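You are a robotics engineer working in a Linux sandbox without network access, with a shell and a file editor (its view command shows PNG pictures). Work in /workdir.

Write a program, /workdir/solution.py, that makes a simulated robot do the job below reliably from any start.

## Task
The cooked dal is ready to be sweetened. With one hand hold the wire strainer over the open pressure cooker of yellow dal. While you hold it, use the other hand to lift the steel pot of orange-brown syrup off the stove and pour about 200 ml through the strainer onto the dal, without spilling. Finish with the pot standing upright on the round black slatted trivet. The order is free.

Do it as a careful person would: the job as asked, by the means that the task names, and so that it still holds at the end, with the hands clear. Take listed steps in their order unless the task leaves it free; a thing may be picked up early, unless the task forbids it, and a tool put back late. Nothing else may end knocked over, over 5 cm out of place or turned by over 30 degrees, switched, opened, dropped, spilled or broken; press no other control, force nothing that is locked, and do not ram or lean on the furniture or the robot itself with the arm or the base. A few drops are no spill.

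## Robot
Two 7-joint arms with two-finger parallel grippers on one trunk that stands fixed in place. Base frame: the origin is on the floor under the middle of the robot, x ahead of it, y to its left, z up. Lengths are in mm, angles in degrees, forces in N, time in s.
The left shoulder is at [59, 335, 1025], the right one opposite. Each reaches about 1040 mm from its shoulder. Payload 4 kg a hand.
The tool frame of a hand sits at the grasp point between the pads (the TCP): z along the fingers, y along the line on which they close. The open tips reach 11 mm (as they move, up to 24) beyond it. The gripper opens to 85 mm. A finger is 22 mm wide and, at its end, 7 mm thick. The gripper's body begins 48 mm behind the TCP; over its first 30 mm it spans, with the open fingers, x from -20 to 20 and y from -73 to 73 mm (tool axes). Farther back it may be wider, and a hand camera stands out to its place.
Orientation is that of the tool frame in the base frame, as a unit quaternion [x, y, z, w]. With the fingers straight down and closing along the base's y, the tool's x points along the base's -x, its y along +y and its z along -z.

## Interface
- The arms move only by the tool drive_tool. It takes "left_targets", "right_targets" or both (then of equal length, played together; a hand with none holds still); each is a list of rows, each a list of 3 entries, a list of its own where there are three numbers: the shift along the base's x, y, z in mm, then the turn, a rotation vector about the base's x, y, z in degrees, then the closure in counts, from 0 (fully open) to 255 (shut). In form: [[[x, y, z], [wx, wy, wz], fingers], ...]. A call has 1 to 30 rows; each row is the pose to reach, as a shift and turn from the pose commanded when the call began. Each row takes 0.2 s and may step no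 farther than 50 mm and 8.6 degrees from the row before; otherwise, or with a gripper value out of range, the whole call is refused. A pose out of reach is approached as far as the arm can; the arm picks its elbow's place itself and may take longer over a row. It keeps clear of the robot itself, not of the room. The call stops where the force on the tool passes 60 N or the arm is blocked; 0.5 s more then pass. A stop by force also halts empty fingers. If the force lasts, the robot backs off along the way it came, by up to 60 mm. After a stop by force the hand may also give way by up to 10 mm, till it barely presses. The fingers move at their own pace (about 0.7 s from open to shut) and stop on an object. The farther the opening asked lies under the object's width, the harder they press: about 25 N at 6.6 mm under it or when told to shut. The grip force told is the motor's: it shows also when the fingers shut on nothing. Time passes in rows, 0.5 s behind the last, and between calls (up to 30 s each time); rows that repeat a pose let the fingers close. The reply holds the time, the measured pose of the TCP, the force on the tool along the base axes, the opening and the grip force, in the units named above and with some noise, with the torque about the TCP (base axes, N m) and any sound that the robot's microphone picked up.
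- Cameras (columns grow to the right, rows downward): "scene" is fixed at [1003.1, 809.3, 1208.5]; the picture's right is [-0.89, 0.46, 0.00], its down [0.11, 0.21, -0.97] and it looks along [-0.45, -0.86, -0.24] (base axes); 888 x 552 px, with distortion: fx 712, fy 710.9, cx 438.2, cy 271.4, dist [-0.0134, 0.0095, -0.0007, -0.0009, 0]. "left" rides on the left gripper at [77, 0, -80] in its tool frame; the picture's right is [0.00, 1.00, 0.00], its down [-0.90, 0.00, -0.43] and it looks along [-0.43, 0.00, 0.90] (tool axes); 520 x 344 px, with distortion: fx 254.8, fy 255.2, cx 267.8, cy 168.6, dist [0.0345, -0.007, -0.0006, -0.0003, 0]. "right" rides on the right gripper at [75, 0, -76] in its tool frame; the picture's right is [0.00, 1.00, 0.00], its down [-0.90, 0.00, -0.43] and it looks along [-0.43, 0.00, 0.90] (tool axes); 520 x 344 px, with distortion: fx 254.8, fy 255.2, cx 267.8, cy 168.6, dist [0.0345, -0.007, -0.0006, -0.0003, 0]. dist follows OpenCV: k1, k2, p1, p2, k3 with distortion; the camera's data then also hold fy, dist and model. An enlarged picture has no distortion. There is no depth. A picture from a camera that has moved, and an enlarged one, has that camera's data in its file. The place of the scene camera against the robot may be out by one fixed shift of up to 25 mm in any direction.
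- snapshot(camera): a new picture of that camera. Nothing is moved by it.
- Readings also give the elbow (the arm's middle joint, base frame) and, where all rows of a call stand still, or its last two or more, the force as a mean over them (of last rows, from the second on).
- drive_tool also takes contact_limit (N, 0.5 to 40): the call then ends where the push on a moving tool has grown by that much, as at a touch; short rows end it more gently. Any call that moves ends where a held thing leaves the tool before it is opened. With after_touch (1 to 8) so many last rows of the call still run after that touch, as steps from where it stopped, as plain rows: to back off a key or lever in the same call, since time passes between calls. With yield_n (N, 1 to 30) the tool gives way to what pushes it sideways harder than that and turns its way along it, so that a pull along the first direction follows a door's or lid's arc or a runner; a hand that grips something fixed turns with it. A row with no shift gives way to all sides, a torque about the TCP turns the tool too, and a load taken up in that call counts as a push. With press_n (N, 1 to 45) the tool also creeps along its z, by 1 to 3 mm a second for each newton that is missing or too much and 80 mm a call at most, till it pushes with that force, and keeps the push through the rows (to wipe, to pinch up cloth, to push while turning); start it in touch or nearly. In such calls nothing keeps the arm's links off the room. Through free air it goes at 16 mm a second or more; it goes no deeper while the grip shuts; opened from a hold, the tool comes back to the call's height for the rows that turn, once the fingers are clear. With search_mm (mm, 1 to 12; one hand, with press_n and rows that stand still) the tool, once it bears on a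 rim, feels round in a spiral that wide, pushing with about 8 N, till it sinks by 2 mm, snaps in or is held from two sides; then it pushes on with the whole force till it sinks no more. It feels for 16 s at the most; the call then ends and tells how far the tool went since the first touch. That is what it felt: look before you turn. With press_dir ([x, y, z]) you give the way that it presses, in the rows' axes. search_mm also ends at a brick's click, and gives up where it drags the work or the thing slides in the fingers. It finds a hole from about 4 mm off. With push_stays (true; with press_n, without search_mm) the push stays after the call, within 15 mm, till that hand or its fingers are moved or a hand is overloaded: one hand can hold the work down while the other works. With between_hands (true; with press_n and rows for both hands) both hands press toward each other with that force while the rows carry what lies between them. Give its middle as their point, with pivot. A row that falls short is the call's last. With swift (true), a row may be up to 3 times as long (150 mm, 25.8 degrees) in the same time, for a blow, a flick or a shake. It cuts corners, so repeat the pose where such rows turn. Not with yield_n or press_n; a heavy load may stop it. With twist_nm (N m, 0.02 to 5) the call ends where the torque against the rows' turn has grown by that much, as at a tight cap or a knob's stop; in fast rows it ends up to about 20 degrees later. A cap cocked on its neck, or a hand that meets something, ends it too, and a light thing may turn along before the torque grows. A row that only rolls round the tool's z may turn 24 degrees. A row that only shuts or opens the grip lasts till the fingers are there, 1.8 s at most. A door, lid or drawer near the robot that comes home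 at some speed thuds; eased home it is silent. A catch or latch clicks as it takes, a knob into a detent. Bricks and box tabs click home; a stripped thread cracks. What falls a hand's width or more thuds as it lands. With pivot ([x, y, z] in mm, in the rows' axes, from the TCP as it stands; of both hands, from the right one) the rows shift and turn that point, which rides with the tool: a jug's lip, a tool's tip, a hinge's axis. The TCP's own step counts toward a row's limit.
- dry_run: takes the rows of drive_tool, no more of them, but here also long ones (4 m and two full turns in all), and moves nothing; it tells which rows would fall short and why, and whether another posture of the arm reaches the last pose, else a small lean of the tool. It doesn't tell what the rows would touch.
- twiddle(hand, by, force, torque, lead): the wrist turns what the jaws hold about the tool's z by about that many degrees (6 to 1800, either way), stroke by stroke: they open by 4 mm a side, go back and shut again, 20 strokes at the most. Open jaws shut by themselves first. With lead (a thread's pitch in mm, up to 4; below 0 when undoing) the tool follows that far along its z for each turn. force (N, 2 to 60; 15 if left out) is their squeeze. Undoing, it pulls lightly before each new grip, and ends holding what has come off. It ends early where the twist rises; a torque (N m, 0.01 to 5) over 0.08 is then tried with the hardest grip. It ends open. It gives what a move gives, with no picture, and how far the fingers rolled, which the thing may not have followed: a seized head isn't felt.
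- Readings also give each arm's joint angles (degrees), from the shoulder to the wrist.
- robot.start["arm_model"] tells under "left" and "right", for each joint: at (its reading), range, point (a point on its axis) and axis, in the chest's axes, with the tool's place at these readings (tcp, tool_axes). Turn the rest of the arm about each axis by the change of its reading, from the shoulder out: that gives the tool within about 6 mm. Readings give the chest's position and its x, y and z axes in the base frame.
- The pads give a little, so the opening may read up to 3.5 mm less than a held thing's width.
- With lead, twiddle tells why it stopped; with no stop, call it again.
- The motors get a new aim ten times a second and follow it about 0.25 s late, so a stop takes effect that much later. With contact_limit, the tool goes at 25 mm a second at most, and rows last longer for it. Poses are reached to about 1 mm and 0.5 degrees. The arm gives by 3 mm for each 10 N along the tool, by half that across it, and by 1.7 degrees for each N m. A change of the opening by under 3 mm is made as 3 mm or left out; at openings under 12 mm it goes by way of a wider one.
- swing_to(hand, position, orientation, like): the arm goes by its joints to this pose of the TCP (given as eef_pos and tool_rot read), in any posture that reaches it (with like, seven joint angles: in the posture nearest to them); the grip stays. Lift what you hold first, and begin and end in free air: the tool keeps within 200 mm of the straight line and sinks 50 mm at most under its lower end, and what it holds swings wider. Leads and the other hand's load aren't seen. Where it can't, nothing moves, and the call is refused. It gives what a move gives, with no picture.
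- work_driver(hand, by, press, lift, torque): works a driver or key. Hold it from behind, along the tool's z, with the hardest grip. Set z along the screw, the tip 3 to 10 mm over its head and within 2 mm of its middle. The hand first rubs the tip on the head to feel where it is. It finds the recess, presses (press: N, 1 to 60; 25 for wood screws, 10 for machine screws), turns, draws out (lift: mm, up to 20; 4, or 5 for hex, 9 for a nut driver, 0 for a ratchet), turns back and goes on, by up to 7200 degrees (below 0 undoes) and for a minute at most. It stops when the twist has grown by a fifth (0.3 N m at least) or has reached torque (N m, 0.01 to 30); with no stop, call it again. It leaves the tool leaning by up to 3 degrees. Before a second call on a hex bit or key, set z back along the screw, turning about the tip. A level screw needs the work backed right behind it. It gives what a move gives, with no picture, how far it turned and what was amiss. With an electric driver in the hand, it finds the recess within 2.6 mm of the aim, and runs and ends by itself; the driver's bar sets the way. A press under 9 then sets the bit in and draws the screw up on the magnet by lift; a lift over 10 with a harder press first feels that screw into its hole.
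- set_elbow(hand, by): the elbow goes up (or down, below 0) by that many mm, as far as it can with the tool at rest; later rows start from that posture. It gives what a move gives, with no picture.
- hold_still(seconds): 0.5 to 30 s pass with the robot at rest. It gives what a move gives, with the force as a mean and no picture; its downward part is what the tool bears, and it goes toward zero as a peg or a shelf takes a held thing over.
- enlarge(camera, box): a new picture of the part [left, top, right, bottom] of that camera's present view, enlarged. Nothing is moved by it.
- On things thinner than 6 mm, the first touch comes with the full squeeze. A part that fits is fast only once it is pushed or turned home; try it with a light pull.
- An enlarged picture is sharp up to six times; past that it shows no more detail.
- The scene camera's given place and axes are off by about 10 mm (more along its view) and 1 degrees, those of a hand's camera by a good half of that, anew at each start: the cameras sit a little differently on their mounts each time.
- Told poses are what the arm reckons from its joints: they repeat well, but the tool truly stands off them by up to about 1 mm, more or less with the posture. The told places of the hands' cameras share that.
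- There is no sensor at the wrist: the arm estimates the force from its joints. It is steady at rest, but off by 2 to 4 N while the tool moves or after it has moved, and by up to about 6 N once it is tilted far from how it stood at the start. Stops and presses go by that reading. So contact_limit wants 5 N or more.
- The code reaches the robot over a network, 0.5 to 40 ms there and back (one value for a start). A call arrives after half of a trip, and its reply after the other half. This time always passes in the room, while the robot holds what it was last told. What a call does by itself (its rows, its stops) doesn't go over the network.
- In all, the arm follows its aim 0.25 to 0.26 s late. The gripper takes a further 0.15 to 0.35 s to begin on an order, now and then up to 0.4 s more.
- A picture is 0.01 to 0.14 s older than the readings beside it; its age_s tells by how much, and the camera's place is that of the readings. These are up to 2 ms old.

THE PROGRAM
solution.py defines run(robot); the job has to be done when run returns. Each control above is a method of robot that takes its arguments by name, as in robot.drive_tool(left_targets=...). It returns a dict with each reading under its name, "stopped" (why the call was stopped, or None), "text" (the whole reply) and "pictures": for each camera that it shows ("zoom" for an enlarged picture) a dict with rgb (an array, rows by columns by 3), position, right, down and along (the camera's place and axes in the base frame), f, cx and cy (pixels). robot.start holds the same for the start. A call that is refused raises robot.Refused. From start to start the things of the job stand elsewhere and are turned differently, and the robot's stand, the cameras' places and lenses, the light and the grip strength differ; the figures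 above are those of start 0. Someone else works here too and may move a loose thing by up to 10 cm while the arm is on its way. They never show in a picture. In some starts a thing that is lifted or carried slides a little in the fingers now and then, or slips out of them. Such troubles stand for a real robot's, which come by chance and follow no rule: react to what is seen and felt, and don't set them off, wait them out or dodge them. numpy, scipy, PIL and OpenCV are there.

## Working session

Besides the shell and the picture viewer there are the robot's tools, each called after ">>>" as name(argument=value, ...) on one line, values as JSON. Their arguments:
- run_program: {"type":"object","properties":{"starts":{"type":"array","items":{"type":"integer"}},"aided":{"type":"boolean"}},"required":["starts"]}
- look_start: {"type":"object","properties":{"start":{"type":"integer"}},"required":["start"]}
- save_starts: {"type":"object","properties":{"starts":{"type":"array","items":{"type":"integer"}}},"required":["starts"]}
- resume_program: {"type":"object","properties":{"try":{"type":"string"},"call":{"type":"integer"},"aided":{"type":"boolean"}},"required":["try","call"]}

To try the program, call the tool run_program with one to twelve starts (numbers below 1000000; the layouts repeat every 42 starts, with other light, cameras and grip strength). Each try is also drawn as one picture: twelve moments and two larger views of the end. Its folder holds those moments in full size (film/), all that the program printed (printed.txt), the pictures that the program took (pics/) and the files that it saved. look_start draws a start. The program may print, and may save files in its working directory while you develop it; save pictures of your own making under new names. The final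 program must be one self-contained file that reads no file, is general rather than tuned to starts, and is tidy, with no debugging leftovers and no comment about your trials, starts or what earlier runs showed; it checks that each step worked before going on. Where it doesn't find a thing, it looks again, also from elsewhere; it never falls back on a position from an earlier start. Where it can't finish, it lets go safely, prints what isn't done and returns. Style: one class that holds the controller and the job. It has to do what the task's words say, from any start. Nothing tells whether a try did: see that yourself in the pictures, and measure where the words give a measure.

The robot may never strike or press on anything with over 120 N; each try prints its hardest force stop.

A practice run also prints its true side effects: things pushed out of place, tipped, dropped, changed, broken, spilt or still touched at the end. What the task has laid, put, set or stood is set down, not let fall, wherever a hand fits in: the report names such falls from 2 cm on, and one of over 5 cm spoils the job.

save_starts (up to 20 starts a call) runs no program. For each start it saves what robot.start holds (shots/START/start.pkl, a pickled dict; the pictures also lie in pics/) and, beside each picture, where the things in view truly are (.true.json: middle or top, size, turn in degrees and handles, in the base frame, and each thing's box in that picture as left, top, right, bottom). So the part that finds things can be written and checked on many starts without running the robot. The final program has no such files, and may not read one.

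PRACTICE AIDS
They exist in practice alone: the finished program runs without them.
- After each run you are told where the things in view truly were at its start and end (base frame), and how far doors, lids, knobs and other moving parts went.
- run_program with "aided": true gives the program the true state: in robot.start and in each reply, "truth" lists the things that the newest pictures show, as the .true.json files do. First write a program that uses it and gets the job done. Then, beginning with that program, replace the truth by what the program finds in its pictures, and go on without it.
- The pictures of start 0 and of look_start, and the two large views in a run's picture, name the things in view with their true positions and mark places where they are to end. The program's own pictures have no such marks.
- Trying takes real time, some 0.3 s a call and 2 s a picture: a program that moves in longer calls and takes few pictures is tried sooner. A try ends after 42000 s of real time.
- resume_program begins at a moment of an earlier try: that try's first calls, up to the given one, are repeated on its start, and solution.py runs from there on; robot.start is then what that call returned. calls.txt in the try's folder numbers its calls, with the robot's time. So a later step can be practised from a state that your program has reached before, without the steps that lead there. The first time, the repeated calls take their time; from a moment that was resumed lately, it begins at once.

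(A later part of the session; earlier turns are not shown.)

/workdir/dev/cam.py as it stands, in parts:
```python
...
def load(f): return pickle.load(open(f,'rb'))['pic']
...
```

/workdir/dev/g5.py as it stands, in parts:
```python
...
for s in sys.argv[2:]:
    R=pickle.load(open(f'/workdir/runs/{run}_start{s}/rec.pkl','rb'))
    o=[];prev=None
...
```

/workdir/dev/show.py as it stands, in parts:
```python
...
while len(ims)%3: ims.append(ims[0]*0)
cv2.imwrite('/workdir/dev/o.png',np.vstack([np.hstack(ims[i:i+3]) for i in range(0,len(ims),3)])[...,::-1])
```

>>> run_program(starts=[24], aided=true)

```text
start 24: the program ran to its end; ended at 40 s after 25 calls; force stops 0; side effects: none; picture: runs/018_start24/film.png
truly, at the start (base frame, mm): wire strainer middle [410.0, 132.0, 824.0], turned -90.0 degrees; steel pot middle [819.0, 50.0, 982.0], turned -90.0 degrees; pressure cooker middle [500.0, -164.0, 858.0], turned -90.0 degrees; trivet middle [577.0, 162.0, 808.0], turned 169.0 degrees; left burner knob middle [670.0, -10.0, 855.0], turned to 0.0 degrees (shut 0.0, open 170.0); rear burner knob middle [670.0, -175.0, 855.0], turned to 0.0 degrees (shut 0.0, open 170.0)
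truly, at the end (base frame, mm): wire strainer middle [410.0, 132.0, 824.0], turned -90.0 degrees; steel pot middle [819.0, 50.0, 982.0], turned -90.0 degrees; pressure cooker middle [500.0, -164.0, 858.0], turned -90.0 degrees; trivet middle [577.0, 162.0, 808.0], turned 169.0 degrees; left burner knob middle [670.0, -10.0, 855.0], turned to 0.0 degrees (shut 0.0, open 170.0); burner head middle [819.0, 50.0, 918.0], turned -90.0 degrees; pan support middle [821.0, 48.0, 924.0], turned -90.0 degrees; rear burner knob middle [670.0, -175.0, 855.0], turned to 0.0 degrees (shut 0.0, open 170.0); burner head middle [819.0, -400.0, 918.0], turned -90.0 degrees; pan support middle [819.0, -400.0, 924.0], turned -90.0 degrees; pot tongs middle [764.0, 317.0, 805.0], turned -82.0 degrees; tongs arm middle [783.0, 305.0, 807.0], turned to 9.0 degrees (shut 0.0, open 32.0); serving spoon middle [501.0, 697.0, 810.0], turned -91.0 degrees
truly, parts that move: left burner knob turns from 0 (shut) to 170 (open) degrees: 0 at the start, 0 to 0 on the way, 0 at the end; rear burner knob turns from 0 (shut) to 170 (open) degrees: 0 at the start, 0 to 0 on the way, 0 at the end; right burner knob turns from 0 (shut) to 170 (open) degrees: 0 at the start, 0 to 0 on the way, 0 at the end; tongs arm turns from 0 (shut) to 32 (open) degrees: 9 at the start, 9 to 9 on the way, 9 at the end
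15 -1 [ 0.3 -1.   0. ] [70.6, 47.8, 47.5, 113.7, -14.0, -40.1, -116.2]
50 -1 [ 0.8 -0.6  0. ] [12.1, 44.2, 12.6, 102.1, 56.0, -63.1, -124.2]
```

```bash
cd /workdir && cat > dev/raw.py <<'E'
import glob,sys,pickle,cv2,numpy as np
ims=[]
for pat in sys.argv[1:]:
  for f in sorted(glob.glob('/workdir/runs/'+pat)):
    im=cv2.imread(f)[...,::-1] if f.endswith('png') else np.asarray(pickle.load(open(f,'rb'))['pic']['rgb'])
    im=cv2.resize(im,(650,430),interpolation=cv2.INTER_AREA if im.shape[1]>650 else cv2.INTER_CUBIC); cv2.putText(im,'/'.join(f.split('/')[-2:])[4:-4],(4,16),0,.5,(0,255,0),1); ims.append(im)
k=2 if len(ims)<=4 else 3
while len(ims)%k: ims.append(ims[0]*0)
cv2.imwrite('/workdir/dev/o.png',np.vstack([np.hstack(ims[i:i+k]) for i in range(0,len(ims),k)])[...,::-1]); print(len(ims))
E
python3 dev/raw.py '018_start24/v*_exp.pkl' '017_start24/v*_exp.pkl'
```

```text
6
```

View /workdir/dev/o.png

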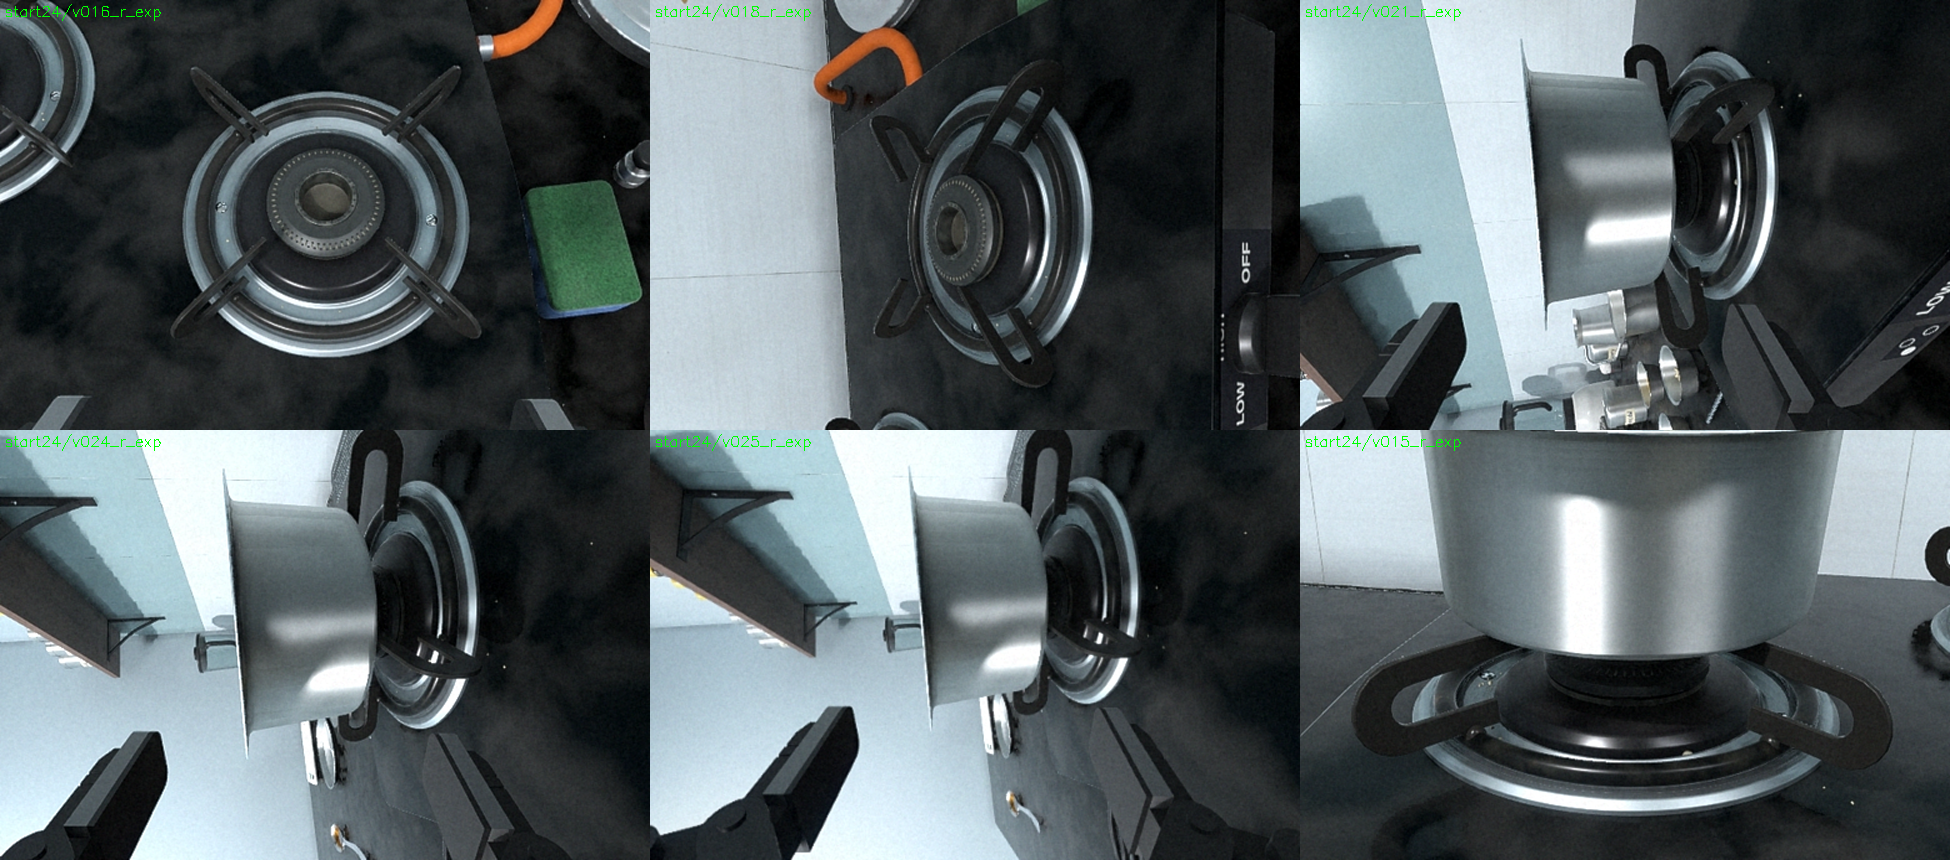

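```bash
cd /workdir && ls dev && sed -n 1,420p dev/core.py
```

```text
a1.py
a2.py
a3.py
a4.py
base.py
c0.png
c12.png
c21.png
c3.png
c31.png
c33.png
c35.png
c8.png
cam.py
collect.py
core.py
core_v1.py
e1.py
e2.py
e3.py
e4.py
e5.py
e6.py
e7.py
g1.py
g2.py
g3.py
g4.py
g5.py
geo.py
hooks.py
kin.py
l1.py
m0.png
m1.png
m2.png
m3.png
mk.py
mont.py
o.png
o2.png
p1.py
p2.py
part_const.py
part_geo.py
part_see.py
pp.py
r1.py
r2.py
r3.py
r4.py
r5.py
r6.py
r7.py
raw.py
show.py
t1.py
t2.py
t3.py
t4.py
t5.py
tab.py
tr.sh
vt.py
"""Strains about 200 ml of syrup from the pot onto the dal and leaves the pot on the trivet.

The left hand holds the strainer and the right hand the pot. Things are found by fitting their
outlines to the pictures of the hand cameras, whose mounts are calibrated on the way. The pot is
tilted step by step, and the syrup's level in it tells how much has been poured.
Lengths are in mm and angles in degrees; poses are 4 x 4 matrices in the base frame.
"""
from itertools import product
from types import SimpleNamespace

import cv2
import numpy as np
from numpy.linalg import inv, norm
from scipy.ndimage import gaussian_filter1d, map_coordinates, maximum_filter
from scipy.optimize import brentq
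from scipy.spatial.transform import Rotation

WANTED_ML, SHORT_ML = 200.0, 25.0
HEAD_ML, TAIL_ML = 90.0, 35.0  # how far the tilt may run ahead of the flow, and beyond the amount
AFTERFLOW_ML = 10.0
TROUBLES = 8
USUAL_WORKTOP = 800.0

POT_RADIUS, POT_HEIGHT, POT_BORE, POT_FLOOR = 90.0, 74.0, 70.7, -72.5
POT_WEIR = (72.0, -3.0)  # radius and height of the edge that the syrup has to pass
COOKER_RADIUS, COOKER_HEIGHT = 124.0, 116.0
STRAINER_RADIUS, STRAINER_HEIGHT = 56.7, 49.0
TRIVET_RADIUS, TRIVET_HEIGHT = 76.5, 15.0
STOVE_BOX = np.array([[-150.0, -700.0, -300.0], [300.0, 116.0, -115.0]])  # from the rim of the pot on it

# Shift and turn of one row, and the number of rows over which a move gathers and loses speed.
BRISK, CARRY, GENTLE, CREEP = (46.0, 8.0, 2), (26.0, 4.0, 4), (10.0, 2.0, 2), (2.5, 0.6, 1)
TIPPING, POURING = (14.0, 3.0, 2), (5.0, 0.9, 1)
OPEN, AJAR, SHUT = 0, 90, 255

# Spheres (x, y, z, radius) that cover a hand in its tool frame.
HAND = np.array([
    [0, 0, 0, 20], [0, 30, -50, 30], [0, -30, -50, 30], [0, 0, -90, 42], [0, 0, -135, 44], [0, 0, -180, 48],
    [0, 0, -240, 48], [0, 0, -310, 55], [80, 0, -88, 32], [-45, 0, -110, 26], [55, 22, -178, 32], [55, -22, -178, 32]],
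    dtype=float)
UP = np.array([0.0, 0.0, 1.0])


# Geometry

def unit(v):
    return v / norm(v, axis=-1, keepdims=True)


def toward(azimuth):
    a = np.radians(azimuth)
    return np.array([np.cos(a), np.sin(a), 0.0])


def bearing(v):
    return np.degrees(np.arctan2(v[1], v[0]))


def wrap(angle):
    return (angle + 180.0) % 360.0 - 180.0


def angle_between(a, b):
    return np.degrees(np.arctan2(norm(np.cross(a, b)), np.dot(a, b)))


def rigid(position, rotation):
    pose = np.eye(4)
    pose[:3, :3], pose[:3, 3] = rotation, position
    return pose


def frame(position=(0, 0, 0), yaw=0.0, pitch=0.0, roll=0.0):
    """A pose whose x axis heads along yaw and dips by pitch."""
    return rigid(position, Rotation.from_euler("ZYX", [yaw, pitch, roll], degrees=True).as_matrix())


def rotation(vector):
    return Rotation.from_rotvec(vector, degrees=True).as_matrix()


def turn_between(a, b):
    """The rotation vector, in base axes, that takes pose a to pose b."""
    return Rotation.from_matrix(b[:3, :3] @ a[:3, :3].T).as_rotvec(degrees=True)


def swing(a, b):
    """The shortest rotation that takes direction a to direction b."""
    axis = np.cross(a, b)
    return rotation(axis / max(norm(axis), 1e-9) * angle_between(a, b))


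def nudge(step):
    return rigid(step[:3], rotation(step[3:]))


def shifted(pose, by):
    return rigid(pose[:3, 3] + by, pose[:3, :3])


def backed(pose, by):
    return shifted(pose, -by * pose[:3, 2])


def apply(pose, points):
    return np.asarray(points, float) @ pose[:3, :3].T + pose[:3, 3]


def distance(a, b):
    return norm(a[:3, 3] - b[:3, 3])


def tilt_of(pose):
    return angle_between(pose[:3, 2], UP)


def without_roll(pose):
    return frame(pose[:3, 3], bearing(pose[:3, 0]), angle_between(pose[:3, 0], UP) - 90)


def camera_bearing(tool):
    """The side on which the hand's camera would be if the fingers were swung to point down."""
    return bearing(swing(tool[:3, 2], -UP) @ tool[:3, 0])


def box_gap(points, low, high):
    return norm(np.maximum(np.maximum(low - points, points - high), 0), axis=1)


def drum_gap(points, top, radius):
    beside = np.maximum(norm(points[:, :2] - top[:2], axis=1) - radius, 0)
    return np.hypot(beside, np.maximum(points[:, 2] - top[2], 0))


def spheres_gap(a, b):
    return np.min(norm(a[:, None, :3] - b[None, :, :3], axis=2) - a[:, None, 3] - b[None, :, 3])


def placed(pose, spheres):
    return np.column_stack([apply(pose, spheres[:, :3]), spheres[:, 3]])


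def paced(path, pace):
    """One pose a row along a closely spaced path, starting and ending softly."""
    shift, turn, ramp = pace
    steps = [max(distance(a, b) / shift, norm(turn_between(a, b)) / turn, 1e-6) for a, b in zip(path, path[1:])]
    done = np.r_[0, np.cumsum(steps)]
    count = int(np.ceil(done[-1])) + ramp - 1
    speeds = np.minimum(np.minimum(np.arange(1, count + 1), np.arange(count, 0, -1)), ramp)
    rows = []
    for index in np.interp(np.cumsum(speeds) / speeds.sum() * done[-1], done, np.arange(len(path))):
        i = min(int(index), len(path) - 2)
        a, b, part = path[i], path[i + 1], index - i
        rows.append(rigid(a[:3, 3] + part * (b - a)[:3, 3], rotation(part * turn_between(a, b)) @ a[:3, :3]))
    return rows


# Grips and pouring

def pot_grip(steep, lean, depth=42.5):
    """The tool in the pot's frame, whose x axis points from the grip to the pouring lip.

    The fingers clamp flange and wall slantwise, which wedges the pot against drooping;
    their lean along the rim brings the wrist nearer to the robot.
    """
    slant = frame(pitch=steep)
    inward, across, along = slant[:3, 0], slant[:3, 2], np.array([0.0, -1.0, 0.0])
    cos, sin = np.cos(np.radians(lean)), np.sin(np.radians(lean))
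    z, x = cos * inward + sin * along, cos * along - sin * inward
    width = 18.5 * across[0] - 4.0 * across[2] + 1.5
    tip = np.array([-POT_RADIUS, 0.0, -1.0]) + depth * inward + 7.0 * along
    return rigid(tip - 24.0 * z + 11.0 * x + across * width / 2, np.column_stack([x, np.cross(z, x), z]))


def strainer_grip(lean):
    """The tool in the strainer's frame: on the plate at the handle's root, the camera over the handle."""
    return backed(frame((78.0, 0, 0), pitch=lean, roll=180.0), 6.0)


def pouring_pose(ring, heading, tilt):
    """The pot with its lip just short of the ring's middle and its base just above the ring."""
    a = np.radians(tilt)
    lip = ring - 12.0 * toward(heading) + (16.0 + POT_HEIGHT * np.cos(a) - 22.0 * np.sin(a)) * UP
    return frame(lip, heading, tilt) @ frame((-POT_RADIUS, 0, 0))


def volume_under(level, tilt):
    """The syrup (ml) in a tilted pot whose axis meets the surface at the given height."""
    x = np.linspace(-POT_BORE, POT_BORE, 201)
    depth = np.maximum(level - POT_FLOOR + x * np.tan(np.radians(tilt)), 0)
    return np.sum(2 * np.sqrt(np.maximum(POT_BORE ** 2 - x ** 2, 0)) * depth) * (x[1] - x[0]) / 1000


def volume_at_tilt(tilt):
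    """The most that the pot can hold at a tilt."""
    return volume_under(POT_WEIR[1] - POT_WEIR[0] * np.tan(np.radians(tilt)), tilt)


def tilt_for_volume(volume):
    return brentq(lambda tilt: volume_at_tilt(tilt) - np.clip(volume, 40, volume_at_tilt(1)), 0, 85)


# Outlines: rows of an edge point and the direction from its bright to its dark side

def arc(radius, start=0.0, end=360.0, height=0.0, outward=1.0, spacing=5.0):
    count = max(2, int(np.radians(end - start) * radius / spacing))
    out = np.array([toward(start + (end - start) * (i + 0.5) / count) for i in range(count)])
    return np.hstack([radius * out + height * UP, outward * out])


def bar(start, end, half_width, height=0.0, spacing=5.0):
    start, end = np.array([*start, height]), np.array([*end, height])
    count = max(2, int(norm(end - start) / spacing))
    middle = start + np.outer((np.arange(count) + 0.5) / count, end - start)
    side = np.tile(np.cross(UP, unit(end - start)), (count, 1))
    return np.vstack([np.hstack([middle + half_width * s, s]) for s in (side, -side)])


def wires(*corners):
    """A bent wire and its mirror image."""
    return np.vstack([bar((a[0], s * a[1]), (b[0], s * b[1]), 1.75, -1.0)
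                      for a, b in zip(corners, corners[1:]) for s in (1, -1)])


def slat(offset):
    half = np.sqrt(TRIVET_RADIUS ** 2 - offset ** 2) - 16
    return bar((-half, offset), (half, offset), 4.0, spacing=9.0)


# A thing's frame lies in the middle of its round top, with x along its handle or slats.
HANDLE = wires((103, 5.7), (131, 13.5), (185, 14.7), (194, 5))
THINGS = {
    "pot": SimpleNamespace(
        height=220.0, hue=(15, 40), turns=0, rim=arc(POT_RADIUS + 0.7, height=-0.5, spacing=3.0),
        detail=arc(73.2, height=-5.0, outward=-1.0)),
    "cooker": SimpleNamespace(
        height=COOKER_HEIGHT, hue=(40, 70), turns=360, rim=arc(102.8, height=-2.0, outward=-1.0),
        detail=np.vstack([arc(122.3, a - 10, a + 10) for a in range(30, 360, 60)]
                         + [arc(115.0, a - 13, a + 13, -1.0) for a in range(60, 360, 60)]
                         + [arc(124.0, -7, 7, -5.0, spacing=2.0), bar((150, 0), (255, 0), 14.0, -14.0)])),
    "strainer": SimpleNamespace(
        height=STRAINER_HEIGHT, hue=None, turns=360, rim=arc(STRAINER_RADIUS, 10, 350, -0.5),
        detail=np.vstack([bar((60, 0), (87, 0), 6.5), HANDLE, wires((-60, 11.5), (-77, 9.7))])),
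    "trivet": SimpleNamespace(
        height=TRIVET_HEIGHT, hue=None, turns=180, rim=arc(TRIVET_RADIUS + 0.4),
        detail=np.vstack([slat(18.5 * k) for k in range(-3, 4)])),
}
BODIES = {
    "pot": np.array([[0, 0, -37, 80]] + [[*70 * toward(a)[:2], -8, 22] for a in range(0, 360, 30)], dtype=float),
    "strainer": np.array([[0, 0, -10, 58], [-65, 0, 0, 16], [130, 0, 0, 18], [180, 0, 0, 18]], dtype=float),
}


def outline_of(name):
    thing = THINGS[name]
    return np.vstack([thing.rim, thing.detail]) if thing.turns else thing.rim


# Pictures

def make_view(picture, tool):
    """A picture with what the fits need; steel stands out best from food and worktop in blue."""
    rgb = np.asarray(picture["rgb"])
    grey = rgb[..., 2].astype(np.float32)
    return SimpleNamespace(
        tool=tool, rgb=rgb, grey=grey, slope=np.gradient(cv2.GaussianBlur(grey, (0, 0), 1.0))[::-1],
        focal=np.array([picture["f"], picture.get("fy", picture["f"])]),
        centre=np.array([picture["cx"], picture["cy"]]), dist=np.array(picture.get("dist", np.zeros(5))))


def project(view, camera, points):
    """Pixel positions of points; those far off the camera's axis land outside the picture."""
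    local = (points - camera[:3, 3]) @ camera[:3, :3]
    flat = np.clip(local[..., :2] / np.maximum(local[..., 2:], 1.0), -1.5, 1.5)
    x, y = flat[..., 0], flat[..., 1]
    k1, k2, p1, p2, k3 = view.dist
    r2 = x * x + y * y
    gain = 1 + r2 * (k1 + r2 * (k2 + r2 * k3))
    x, y = x * gain + 2 * p1 * x * y + p2 * (r2 + 2 * x * x), y * gain + p1 * (r2 + 2 * y * y) + 2 * p2 * x * y
    return np.stack([x, y], axis=-1) * view.focal + view.centre


def in_picture(view, pixels):
    return ((pixels >= 3) & (pixels < np.array(view.grey.shape[::-1]) - 4)).all(axis=-1)


def sample(image, pixels):
    return map_coordinates(image, [pixels[..., 1], pixels[..., 0]], order=1, mode="nearest")


def projected_edges(view, camera, pose, outline):
    """Where an outline lies in a picture, its bright-to-dark directions there, and the pixels per mm."""
    points, normals = apply(pose, outline[:, :3]), outline[:, 3:] @ pose[:3, :3].T
    pixels = project(view, camera, points)
    along = project(view, camera, points + np.cross(pose[:3, 2], normals)) - pixels
    across = np.column_stack([along[:, 1], -along[:, 0]]) + 1e-9
    side = np.sum(across * (project(view, camera, points + normals) - pixels), axis=1)
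    zoom = view.focal[0] / np.median(norm(points - camera[:3, 3], axis=1))
    return pixels, unit(across) * np.where(side < 0, -1, 1)[:, None], zoom


def snap_to_edges(view, camera, pose, outline, reach):
    """Finds the strongest edge within reach of each point of an outline."""
    pixels, normals, zoom = projected_edges(view, camera, pose, outline)
    reach = max(2.0, reach * zoom)
    steps = np.arange(-reach, reach + 0.1, 0.2)
    profile = sample(view.grey, pixels[:, None] + steps[:, None] * normals[:, None])
    slope = -gaussian_filter1d(profile, 4.0, order=1, mode="nearest") / 0.2
    peaks = np.where(slope == maximum_filter(slope, (1, 5)), slope, 0)
    best = np.argmax(peaks * (1 - 0.3 * (steps / reach) ** 2), axis=1)
    strength = peaks[np.arange(len(best)), best]
    shown = in_picture(view, pixels)
    good = shown & (strength > 2.5) & (np.abs(steps[best]) < reach - 0.5)
    return SimpleNamespace(good=good, shown=shown.sum(), at=(pixels + steps[best, None] * normals)[good], zoom=zoom,
                           normals=normals[good], weights=strength[good] / (strength[good] + 8.0))


def fit(views, mount, pose, outline, spread, mount_spread=(), reaches=(6, 3, 2)):
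    """Moves a thing's pose, and the camera's mount if it has a spread, till the outline lies on edges.

    A spread tells by how much each of three shifts and three turns may be off.
    Returns the pose, the mount and the least share of the outline that any view shows on an edge.
    """
    spreads = np.r_[spread, mount_spread]

    def moved(terms):
        step = terms * spreads
        return pose @ nudge(step[:6]), mount @ nudge(step[6:]) if len(mount_spread) else mount

    def misses(terms):
        thing, on_tool = moved(terms)
        points = apply(thing, outline[:, :3])
        return [np.sum((project(view, view.tool @ on_tool, points[e.good]) - e.at) * e.normals, axis=1) / e.zoom
                for view, e in zip(views, edges)]

    terms = np.zeros(len(spreads))
    for reach in reaches:
        thing, on_tool = moved(terms)
        edges = [snap_to_edges(view, view.tool @ on_tool, thing, outline, reach) for view in views]
        weights = np.concatenate([e.weights for e in edges]) * 20 / len(outline)
        for _ in range(4):
            miss = np.concatenate(misses(terms))
            slopes = np.array([(np.concatenate(misses(terms + 1e-3 * d)) - miss) / 1e-3 for d in np.eye(len(terms))])
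            trusted = slopes * weights / (1 + (miss / (0.3 * reach)) ** 2)
            terms -= np.linalg.solve(trusted @ slopes.T + np.eye(len(terms)), trusted @ miss + terms)
    share = min(np.sum(np.abs(m) < 1.5) / max(e.shown, len(outline) / 4) for m, e in zip(misses(terms), edges))
    return (*moved(terms), share)


def round_things(view, camera, rim, around, half):
    """Likely middles of level rims within half of a place and near its height, best first."""
    cell, sizes = 2.5, np.arange(0.84, 1.17, 0.02)
    ticks = np.arange(-half - 130, half + 130.1, cell)
    grid = around + np.stack(np.meshgrid(ticks, ticks, [0.0], indexing="ij"), axis=-1)[:, :, 0]
    pixels = project(view, camera, grid)
    blur = max(0.5, 0.4 * cell * view.focal[0] / norm(around - camera[:3, 3]))
    top_view = cv2.GaussianBlur(sample(cv2.GaussianBlur(view.grey, (0, 0), blur), pixels), (0, 0), 0.8)
    slope = -np.stack(np.gradient(top_view)) * in_picture(view, pixels)
    field = (slope / (norm(slope, axis=0) + 4.0)).astype(np.float32)
    scores = []
    for size in sizes:
        cells = np.rint(rim[:, :2] * size / cell).astype(int)
        edge = np.abs(cells).max()
        kernel = np.zeros((2 * edge + 1, 2 * edge + 1, 2), np.float32)
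        np.add.at(kernel, tuple((cells + edge).T), rim[:, 3:5] / len(rim))
        scores.append(sum(cv2.filter2D(field[k], -1, kernel[..., k], borderType=cv2.BORDER_CONSTANT) for k in (0, 1)))
    best = np.max(scores, axis=0) * (np.abs(grid - around).max(axis=-1) <= half)
    size = sizes[np.argmax(scores, axis=0)]
    peaks = sorted(map(tuple, np.argwhere((best == maximum_filter(best, 15)) & (best > 0.2))), key=lambda p: -best[p])
    return [camera[:3, 3] + (grid[p] - camera[:3, 3]) / size[p] for p in peaks[:6]]


def agreement(view, camera, pose, outline):
    """How well a picture shows an outline, from -1 to 1; parts out of view count as nothing."""
    pixels, normals, _ = projected_edges(view, camera, pose, outline)
    slope = np.column_stack([sample(s, pixels) for s in view.slope])
    return np.mean(-np.sum(slope * normals, axis=1) / (norm(slope, axis=1) + 2.0) * in_picture(view, pixels))


def share_of_hue(view, camera, pose, hue):
    """The share of a vessel's mouth that shows a strong colour within the given hues."""
    pixels = project(view, camera, apply(pose, np.vstack([arc(r)[:, :3] for r in (15, 35, 55)])))
    colour = np.column_stack([sample(view.rgb[..., k].astype(np.float32), pixels) for k in range(3)])
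    h, s, _ = cv2.cvtColor(colour[None] / 255, cv2.COLOR_RGB2HSV)[0].T
    return np.mean((h > hue[0]) & (h < hue[1]) & (s > 0.3) & in_picture(view, pixels))


def detect(view, mount, name, around, half):
    """The pose of a thing that stands within half of a place, or None. A wide search goes by colour too."""
    thing, camera, best, best_score = THINGS[name], view.tool @ mount, None, 0.4
    for place in round_things(view, camera, thing.rim, around, half):
        pose = fit([view], mount, frame(place), thing.rim, (10, 10, 20, 0, 0, 0), reaches=(4,))[0]
        if half > 200 and thing.hue and share_of_hue(view, camera, pose, thing.hue) < 0.5:
            continue
        if thing.turns:
            dips = (0.0, 14.0) if name == "strainer" else (0.0,)
            poses = [pose @ frame(yaw=yaw, pitch=dip) for yaw in np.arange(0, thing.turns, 2.0) for dip in dips]
            pose = max(poses, key=lambda p: agreement(view, camera, p, thing.detail))
            spread = (10, 10, 20, 0, tilt_of(pose), 5)
            pose = fit([view], mount, pose, outline_of(name), spread, reaches=(4, 3, 2))[0]
        score = min(agreement(view, camera, pose, part) for part in (thing.rim, thing.detail))
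        if score > best_score:
            best, best_score = pose, score
    return best


def syrup_level(views, mount, pots):
    """The height in the pot's frame at which the surface, seen on the far wall, meets its axis; or None."""
    levels, steps = np.arange(-12.0, -95.0, -0.2), []
    for view, pot in zip(views, pots):
        camera = view.tool @ mount
        away = bearing(-apply(inv(pot), camera[:3, 3]))
        wall = arc(POT_BORE, away - 85, away + 85, spacing=0.7)[:, :3]
        wall[:, 2] = -(wall @ pot[2, :3]) / pot[2, 2]
        lines = wall + levels[:, None, None] * UP
        pixels = project(view, camera, apply(pot, lines))
        shade = sample(np.log(view.rgb[..., :2].astype(np.float32).sum(axis=-1) + 10), pixels)
        slope = -gaussian_filter1d(shade, 3, axis=0, order=1, mode="nearest") / 0.2
        on_wall = (lines[..., 2] > POT_FLOOR + 2) & (lines[..., 2] < -10)
        steps.append(np.mean(slope * on_wall * in_picture(view, pixels), axis=1))
```

```bash
cd /workdir && sed -n 420,730p dev/core.py
```

```text
        steps.append(np.mean(slope * on_wall * in_picture(view, pixels), axis=1))
    step = np.mean(steps, axis=0)
    return levels[np.argmax(step)] if step.max() > 0.012 else None


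class Job:
    """Drives the robot through the job. A step that goes wrong raises RuntimeError."""

    HAND_OF = {"strainer": "left", "trivet": "left", "pot": "right", "cooker": "right"}

    def __init__(self, robot):
        self.robot, self.readings = robot, robot.start
        self.closure = {"left": OPEN, "right": OPEN}
        self.arm, self.mount = {}, {}
        for hand in self.closure:
            model, camera = robot.start["arm_model"][hand], robot.start["pictures"][hand]
            joints = np.array(model["point"])
            self.arm[hand] = SimpleNamespace(
                shoulder=joints[1] + robot.start["chest position"], upper=norm(joints[3] - joints[1]),
                fore=norm(joints[5] - joints[3]), hand=norm(model["tcp"] - joints[5]),
                sense=-np.sign(np.dot(model["axis"][6], model["tool_axes"][2])))
            axes = np.column_stack([camera["right"], camera["down"], camera["along"]])
            self.mount[hand] = inv(self.tool(hand)) @ rigid(camera["position"], axes)
        self.worktop = USUAL_WORKTOP
        self.place = {}  # where each thing was last seen standing
        self.held = {}  # the pose in its tool's frame of each thing in a hand
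        self.disturbed = set()  # things that have to be found anew before they are taken
        self.strainer_home = self.burner = self.plan = None
        self.full_ml = self.left_ml = 0.0
        self.pouring_begun = self.pot_on_trivet = False
        self.strainer_at_home = True

    # The arms

    def tool(self, hand):
        return rigid(self.readings[f"{hand}_eef_pos"], Rotation.from_quat(self.readings[f"{hand}_tool_rot"]).as_matrix())

    def outreach(self, hand, tool):
        """The way from the shoulder to the wrist."""
        return backed(tool, self.arm[hand].hand)[:3, 3] - self.arm[hand].shoulder

    def elbow(self, hand, tool):
        arm, out = self.arm[hand], self.outreach(hand, tool)
        along = np.clip((arm.upper ** 2 - arm.fore ** 2 + out @ out) / (2 * norm(out)), -arm.upper, arm.upper)
        upward = unit(np.cross(np.cross(out, UP), out))
        return arm.shoulder + along * unit(out) + np.sqrt(arm.upper ** 2 - along ** 2) * upward

    def twist(self, hand, tool):
        return wrap(camera_bearing(tool) - bearing(self.outreach(hand, tool)))

    def ease(self, hand, tool):
        """How far a pose is from the arm's limits and from a straight wrist, roughly in mm."""
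        out = self.outreach(hand, tool)
        bend = angle_between(self.arm[hand].shoulder + out - self.elbow(hand, tool), tool[:3, 2])
        return min(715 - norm(out), norm(out[:2]) - 230, 3 * (bend - 12), 3 * (112 - bend),
                   3 * (165 - abs(self.twist(hand, tool))))

    def within_reach(self, hand, tool, near=300.0, far=690.0):
        """The pose shifted level, if need be, so that the wrist is neither too near nor too far."""
        out = self.outreach(hand, tool)
        flat = out * (1, 1, 0)
        wanted = np.clip(norm(flat), near, np.sqrt(max(far ** 2 - out[2] ** 2, near ** 2)))
        return shifted(tool, unit(flat) * wanted - flat)

    def limb(self, hand, tool):
        """Spheres that cover a hand and its forearm."""
        wrist, elbow = self.arm[hand].shoulder + self.outreach(hand, tool), self.elbow(hand, tool)
        return np.vstack([placed(tool, HAND), *([*(wrist + t * (elbow - wrist)), 55] for t in (0.25, 0.5, 0.75, 1))])

    def room_gap(self, spheres):
        """The least gap between spheres and the cooker, the stove or the worktop."""
        points, cooker = spheres[:, :3], self.place["cooker"]
        gaps = [points[:, 2] - self.worktop, box_gap(points, *(self.burner + STOVE_BOX)),
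                drum_gap(points, cooker[:3, 3], COOKER_RADIUS),
                box_gap(apply(inv(cooker), points), (-152, -28, -50), (278, 28, -8))]
        return np.min(np.min(gaps, axis=0) - spheres[:, 3])

    def path_to(self, hand, goal):
        """Closely spaced poses to the goal; the hand turns the way round that its last joint allows."""
        start = self.tool(hand)
        ends = [self.outreach(hand, pose) for pose in (start, goal)]
        yaw = wrap(camera_bearing(goal) - camera_bearing(start))
        twist = self.arm[hand].sense * self.readings[f"{hand}_joint angles"][6]
        twist += yaw - wrap(bearing(ends[1]) - bearing(ends[0]))
        if abs(twist) > 190:
            yaw -= 360 * np.sign(twist)
        rest = turn_between(start, frame(yaw=-yaw) @ goal)
        near, far = min(280, *(norm(out[:2]) for out in ends)), max(690, *(norm(out) for out in ends))
        return [self.within_reach(hand, rigid(start[:3, 3] + t * (goal - start)[:3, 3],
                                              rotation(t * yaw * UP) @ rotation(t * rest) @ start[:3, :3]), near, far)
                for t in np.linspace(0, 1, 41)]

    def drive(self, hand, poses, touch=None):
        """Plays poses, one a row. Tells whether it was ended by the touch (N) that was asked for."""
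        base = self.tool(hand)
        limit = {"contact_limit": touch} if touch else {}
        for first in range(0, len(poses), 30):
            rows = [[(pose - base)[:3, 3].tolist(), turn_between(base, pose).tolist(), self.closure[hand]]
                    for pose in poses[first:first + 30]]
            self.readings = self.robot.drive_tool(**{f"{hand}_targets": rows}, **limit)
            self.check_loads()
            if self.readings["stopped"]:
                if touch:
                    return True
                raise RuntimeError(f"the {hand} arm was {self.readings['stopped']}")
            base = poses[first + len(rows) - 1]
        return False

    def move(self, hand, goal, pace=BRISK, slack=5.0):
        for _ in range(3):
            self.drive(hand, paced(self.path_to(hand, goal), pace))
            if distance(self.tool(hand), goal) < slack and norm(turn_between(self.tool(hand), goal)) < 0.4 * slack:
                return
        raise RuntimeError(f"the {hand} arm cannot get to {np.round(goal[:3, 3])}")

    def pass_by(self, hand, goal, pace=BRISK):
        """Moves to a way point, or as near to it as the arm can come."""
        slack = 8.0 if hand == "right" and "pot" in self.held else 30.0
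        self.move(hand, self.within_reach(hand, goal, 200.0, 712.0), pace, slack)

    def lift_to(self, hand, height, pace=BRISK):
        lift = height - self.tool(hand)[2, 3]
        if lift > 5:
            self.pass_by(hand, shifted(self.tool(hand), lift * UP), pace)

    def feel_toward(self, hand, goal, pace, force, slack):
        """Moves till the goal or a touch, twice if the touch comes early; tells whether it got near."""
        for _ in range(2):
            self.drive(hand, paced(self.path_to(hand, goal), pace), touch=force)
            if distance(self.tool(hand), goal) < slack:
                return True
        return False

    def set_fingers(self, hand, *closures):
        self.closure[hand] = closures[-1]
        rows = [[[0, 0, 0], [0, 0, 0], closure] for closure in closures]
        self.readings = self.robot.drive_tool(**{f"{hand}_targets": rows})

    def wait(self, seconds):
        self.readings = self.robot.hold_still(seconds=seconds)
        self.check_loads()

    def has_hold(self, hand):
        return 6.0 < self.readings[f"{hand}_gripper_width"] < 22.0

    def check_loads(self):
        for name in list(self.held):
            if not self.has_hold(self.HAND_OF[name]):
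                self.place[name] = self.pose_of(name)
                del self.held[name]
                raise RuntimeError(f"the {name} slipped out of the fingers")

    def rise(self, hand):
        """Takes an empty hand straight up, over everything on the worktop, and opens it."""
        self.lift_to(hand, self.worktop + 290)
        if self.closure[hand] != OPEN:
            self.set_fingers(hand, OPEN)

    def stand_back(self, hand):
        """Takes a hand, with what it holds, out of the other's way."""
        if hand == "right" and "pot" in self.held:
            self.lift_to(hand, self.tool_for("pot", self.plan.staging)[2, 3], CARRY)
            self.pass_by(hand, self.tool_for("pot", self.plan.staging), CARRY)
        elif hand == "left" and "strainer" in self.held:
            self.carry_over("strainer", self.strainer_home, self.place["cooker"][2, 3] + 85)
        else:
            self.rise(hand)
            shoulder = self.arm[hand].shoulder
            side = np.sign(shoulder[1])
            twist = np.clip(self.twist(hand, self.tool(hand)), -90, 90)
            place = shoulder * (1, 1, 0) + 400 * toward(15 * side) + (self.worktop + 330) * UP
            self.pass_by(hand, frame(place, 15 * side + twist, roll=180))

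    def carry_over(self, name, pose, height):
        """Lifts a thing to a height and carries it level to above a pose."""
        hand, above = self.HAND_OF[name], self.tool_for(name, shifted(pose, (height - pose[2, 3]) * UP))
        self.lift_to(hand, above[2, 3], CARRY)
        self.pass_by(hand, above, CARRY)

    # Looking

    def look(self, hand, at=None, radius=None):
        """A picture from a hand; with a place and a radius, an enlarged one of that part."""
        if at is None:
            return make_view(self.robot.snapshot(camera=hand)["pictures"][hand], self.tool(hand))
        whole = make_view(self.robot.start["pictures"][hand], self.tool(hand))
        camera, size = whole.tool @ self.mount[hand], np.array(whole.grey.shape[::-1])
        pixels = project(whole, camera, at + arc(radius)[:, :3])
        half = size * min(np.max(np.ptp(pixels, axis=0) / size), 1.0) / 2
        middle = np.clip((pixels.min(axis=0) + pixels.max(axis=0)) / 2, half, size - half)
        box = [int(value) for value in (*(middle - half), *(middle + half))]
        return make_view(self.robot.enlarge(camera=hand, box=box)["pictures"]["zoom"], whole.tool)

    def vantage(self, hand, target, side, dip, away, roll, pan=0.0):
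        """A tool pose from which the camera has the target in view, above the fingers."""
        sight = frame(target, bearing(target - self.arm[hand].shoulder) + side, dip, roll) @ frame((-away, 0, 0))
        on_sight = frame(yaw=pan, pitch=10) @ frame(yaw=-90, roll=-90) @ inv(self.mount[hand])
        for _ in range(5):
            tool = sight @ on_sight
            position = sight[:3, 3] + (self.within_reach(hand, tool, near=330.0) - tool)[:3, 3]
            sight = rigid(position, swing(sight[:3, 0], target - position) @ sight[:3, :3])
        return self.within_reach(hand, sight @ on_sight, near=330.0)

    def search(self, hand, *names):
        """Looks over the worktop from one place after another till the things are found."""
        side, missing = np.sign(self.arm[hand].shoulder[1]), set(names)
        lookouts = [(560, 230, 0), (880, 0, 180), (540, 0, 0), (540, 450, 0), (520, -200, 0), (800, 300, 100)]
        if hand == "left":
            lookouts.append(lookouts.pop(1))
        self.rise(hand)
        for x, y, height in lookouts:
            target = np.array([x, side * y, self.worktop + height])
            self.pass_by(hand, self.vantage(hand, target, 0, 50 if height else 80, 520 - height, 0))
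            view = self.look(hand)
            for name in sorted(missing):
                around = target * (1, 1, 0) + (self.worktop + THINGS[name].height) * UP
                pose = detect(view, self.mount[hand], name, around, 420)
                if pose is not None:
                    self.place[name] = pose
                    missing.remove(name)
            if not missing:
                return
        raise RuntimeError(f"cannot find the {' or the '.join(sorted(missing))}")

    def middle_of(self, name):
        return apply(self.place[name], (58 if name in ("strainer", "cooker") else 0, 0, 0))

    def find(self, name):
        """Takes a close look at a thing where it was last seen, and searches for it if it is gone."""
        hand = self.HAND_OF[name]
        self.rise(hand)
        for _ in range(2):
            around = self.middle_of(name)
            on_stove = name == "pot" and around[0] > self.burner[0] + STOVE_BOX[0, 0]
            around[2] = self.worktop + (POT_HEIGHT if name == "pot" and not on_stove else THINGS[name].height)
            self.pass_by(hand, self.vantage(hand, around, 0, 55 if on_stove else 80, 370, 0))
            pose = detect(self.look(hand), self.mount[hand], name, around, 200)
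            if pose is not None:
                self.place[name] = pose
                return
            self.search(hand, name)
        raise RuntimeError(f"cannot get a good look at the {name}")

    def stands_still(self, view, hand, name, least=0.5):
        """Whether a thing is where it was last seen; if so, its place is refined."""
        rocking = 5 if tilt_of(self.place[name]) > 5 else 0
        spread = (6, 6, 1, rocking, 0, 2 if THINGS[name].turns else 0)
        pose, _, share = fit([view], self.mount[hand], self.place[name], outline_of(name), spread, reaches=(9, 5, 3, 2))
        if share < least or distance(pose, self.place[name]) > 9:
            return False
        self.place[name] = without_roll(pose)
        return True

    def calibrate(self, name, sights, radius):
        """Fits a camera's mount and a thing's pose to views from several sides, and returns the views."""
        hand, seen = self.HAND_OF[name], []
        for sight in sights:
            self.pass_by(hand, self.vantage(hand, self.middle_of(name), *sight))
            view = self.look(hand, self.middle_of(name), radius)
            pose = detect(view, self.mount[hand], name, self.place[name][:3, 3], 60)
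            if pose is not None:
                seen.append((view, pose))
        if len(seen) >= 3:
            views, poses = zip(*seen)
            spread = (20, 20, 20, 0.3, 0.3 + tilt_of(poses[0]) / 3, 5 if THINGS[name].turns else 0)
            start = rigid(np.mean(poses, axis=0)[:3, 3], poses[0][:3, :3])
            pose, mount, share = fit(views, self.mount[hand], start, outline_of(name), spread,
                                     mount_spread=(4, 4, 10, 0.6, 0.6, 0.6), reaches=(22, 12, 6, 3, 2, 2))
            if share > 0.6:
                self.place[name], self.mount[hand] = pose, mount
                return views
        raise RuntimeError(f"cannot measure where the {name} is")

    def pose_of(self, name):
        return self.tool(self.HAND_OF[name]) @ self.held[name]

    def tool_for(self, name, pose):
        return pose @ inv(self.held[name])

    def check_seat(self, name):
        """Measures how a thing sits in the fingers now, and returns the picture."""
        hand = self.HAND_OF[name]
        view, outline = self.look(hand), HANDLE if name == "strainer" else outline_of(name)
        spread = (4, 1, 4, 2, 6, 1) if name == "strainer" else (8, 8, 8, 4, 4, 0)
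        turns = [(0, 0, 0)] + [turn for a in (3.5, -3.5, 7, -7) for turn in ((a, 0, 0), (0, a, 0))]
        best_share, best = 0.45, None
        for turn in turns + [(0, a, 0) for a in (12, -12, 18, -18)]:
            guess = view.tool @ rigid((0, 0, 0), rotation(turn)) @ self.held[name]
            pose, _, share = fit([view], self.mount[hand], guess, outline, spread, reaches=(7, 3, 2))
            if share > best_share + 0.05:
                best_share, best = share, pose
            if share > 0.82:
                break
        if best is None:
            raise RuntimeError(f"cannot see how the {name} sits in the fingers")
        self.held[name] = inv(view.tool) @ best
        return view

    def measure_syrup(self, views, pots):
        level = syrup_level(views, self.mount["right"], pots)
        if level is None:
            raise RuntimeError("cannot see the syrup's level")
        return volume_under(level, tilt_of(pots[0]))

    def gauge(self):
        """The syrup in the pot that the hand holds."""
        view = self.check_seat("pot")
        return self.measure_syrup([view], [self.pose_of("pot")])

    # Planning
```

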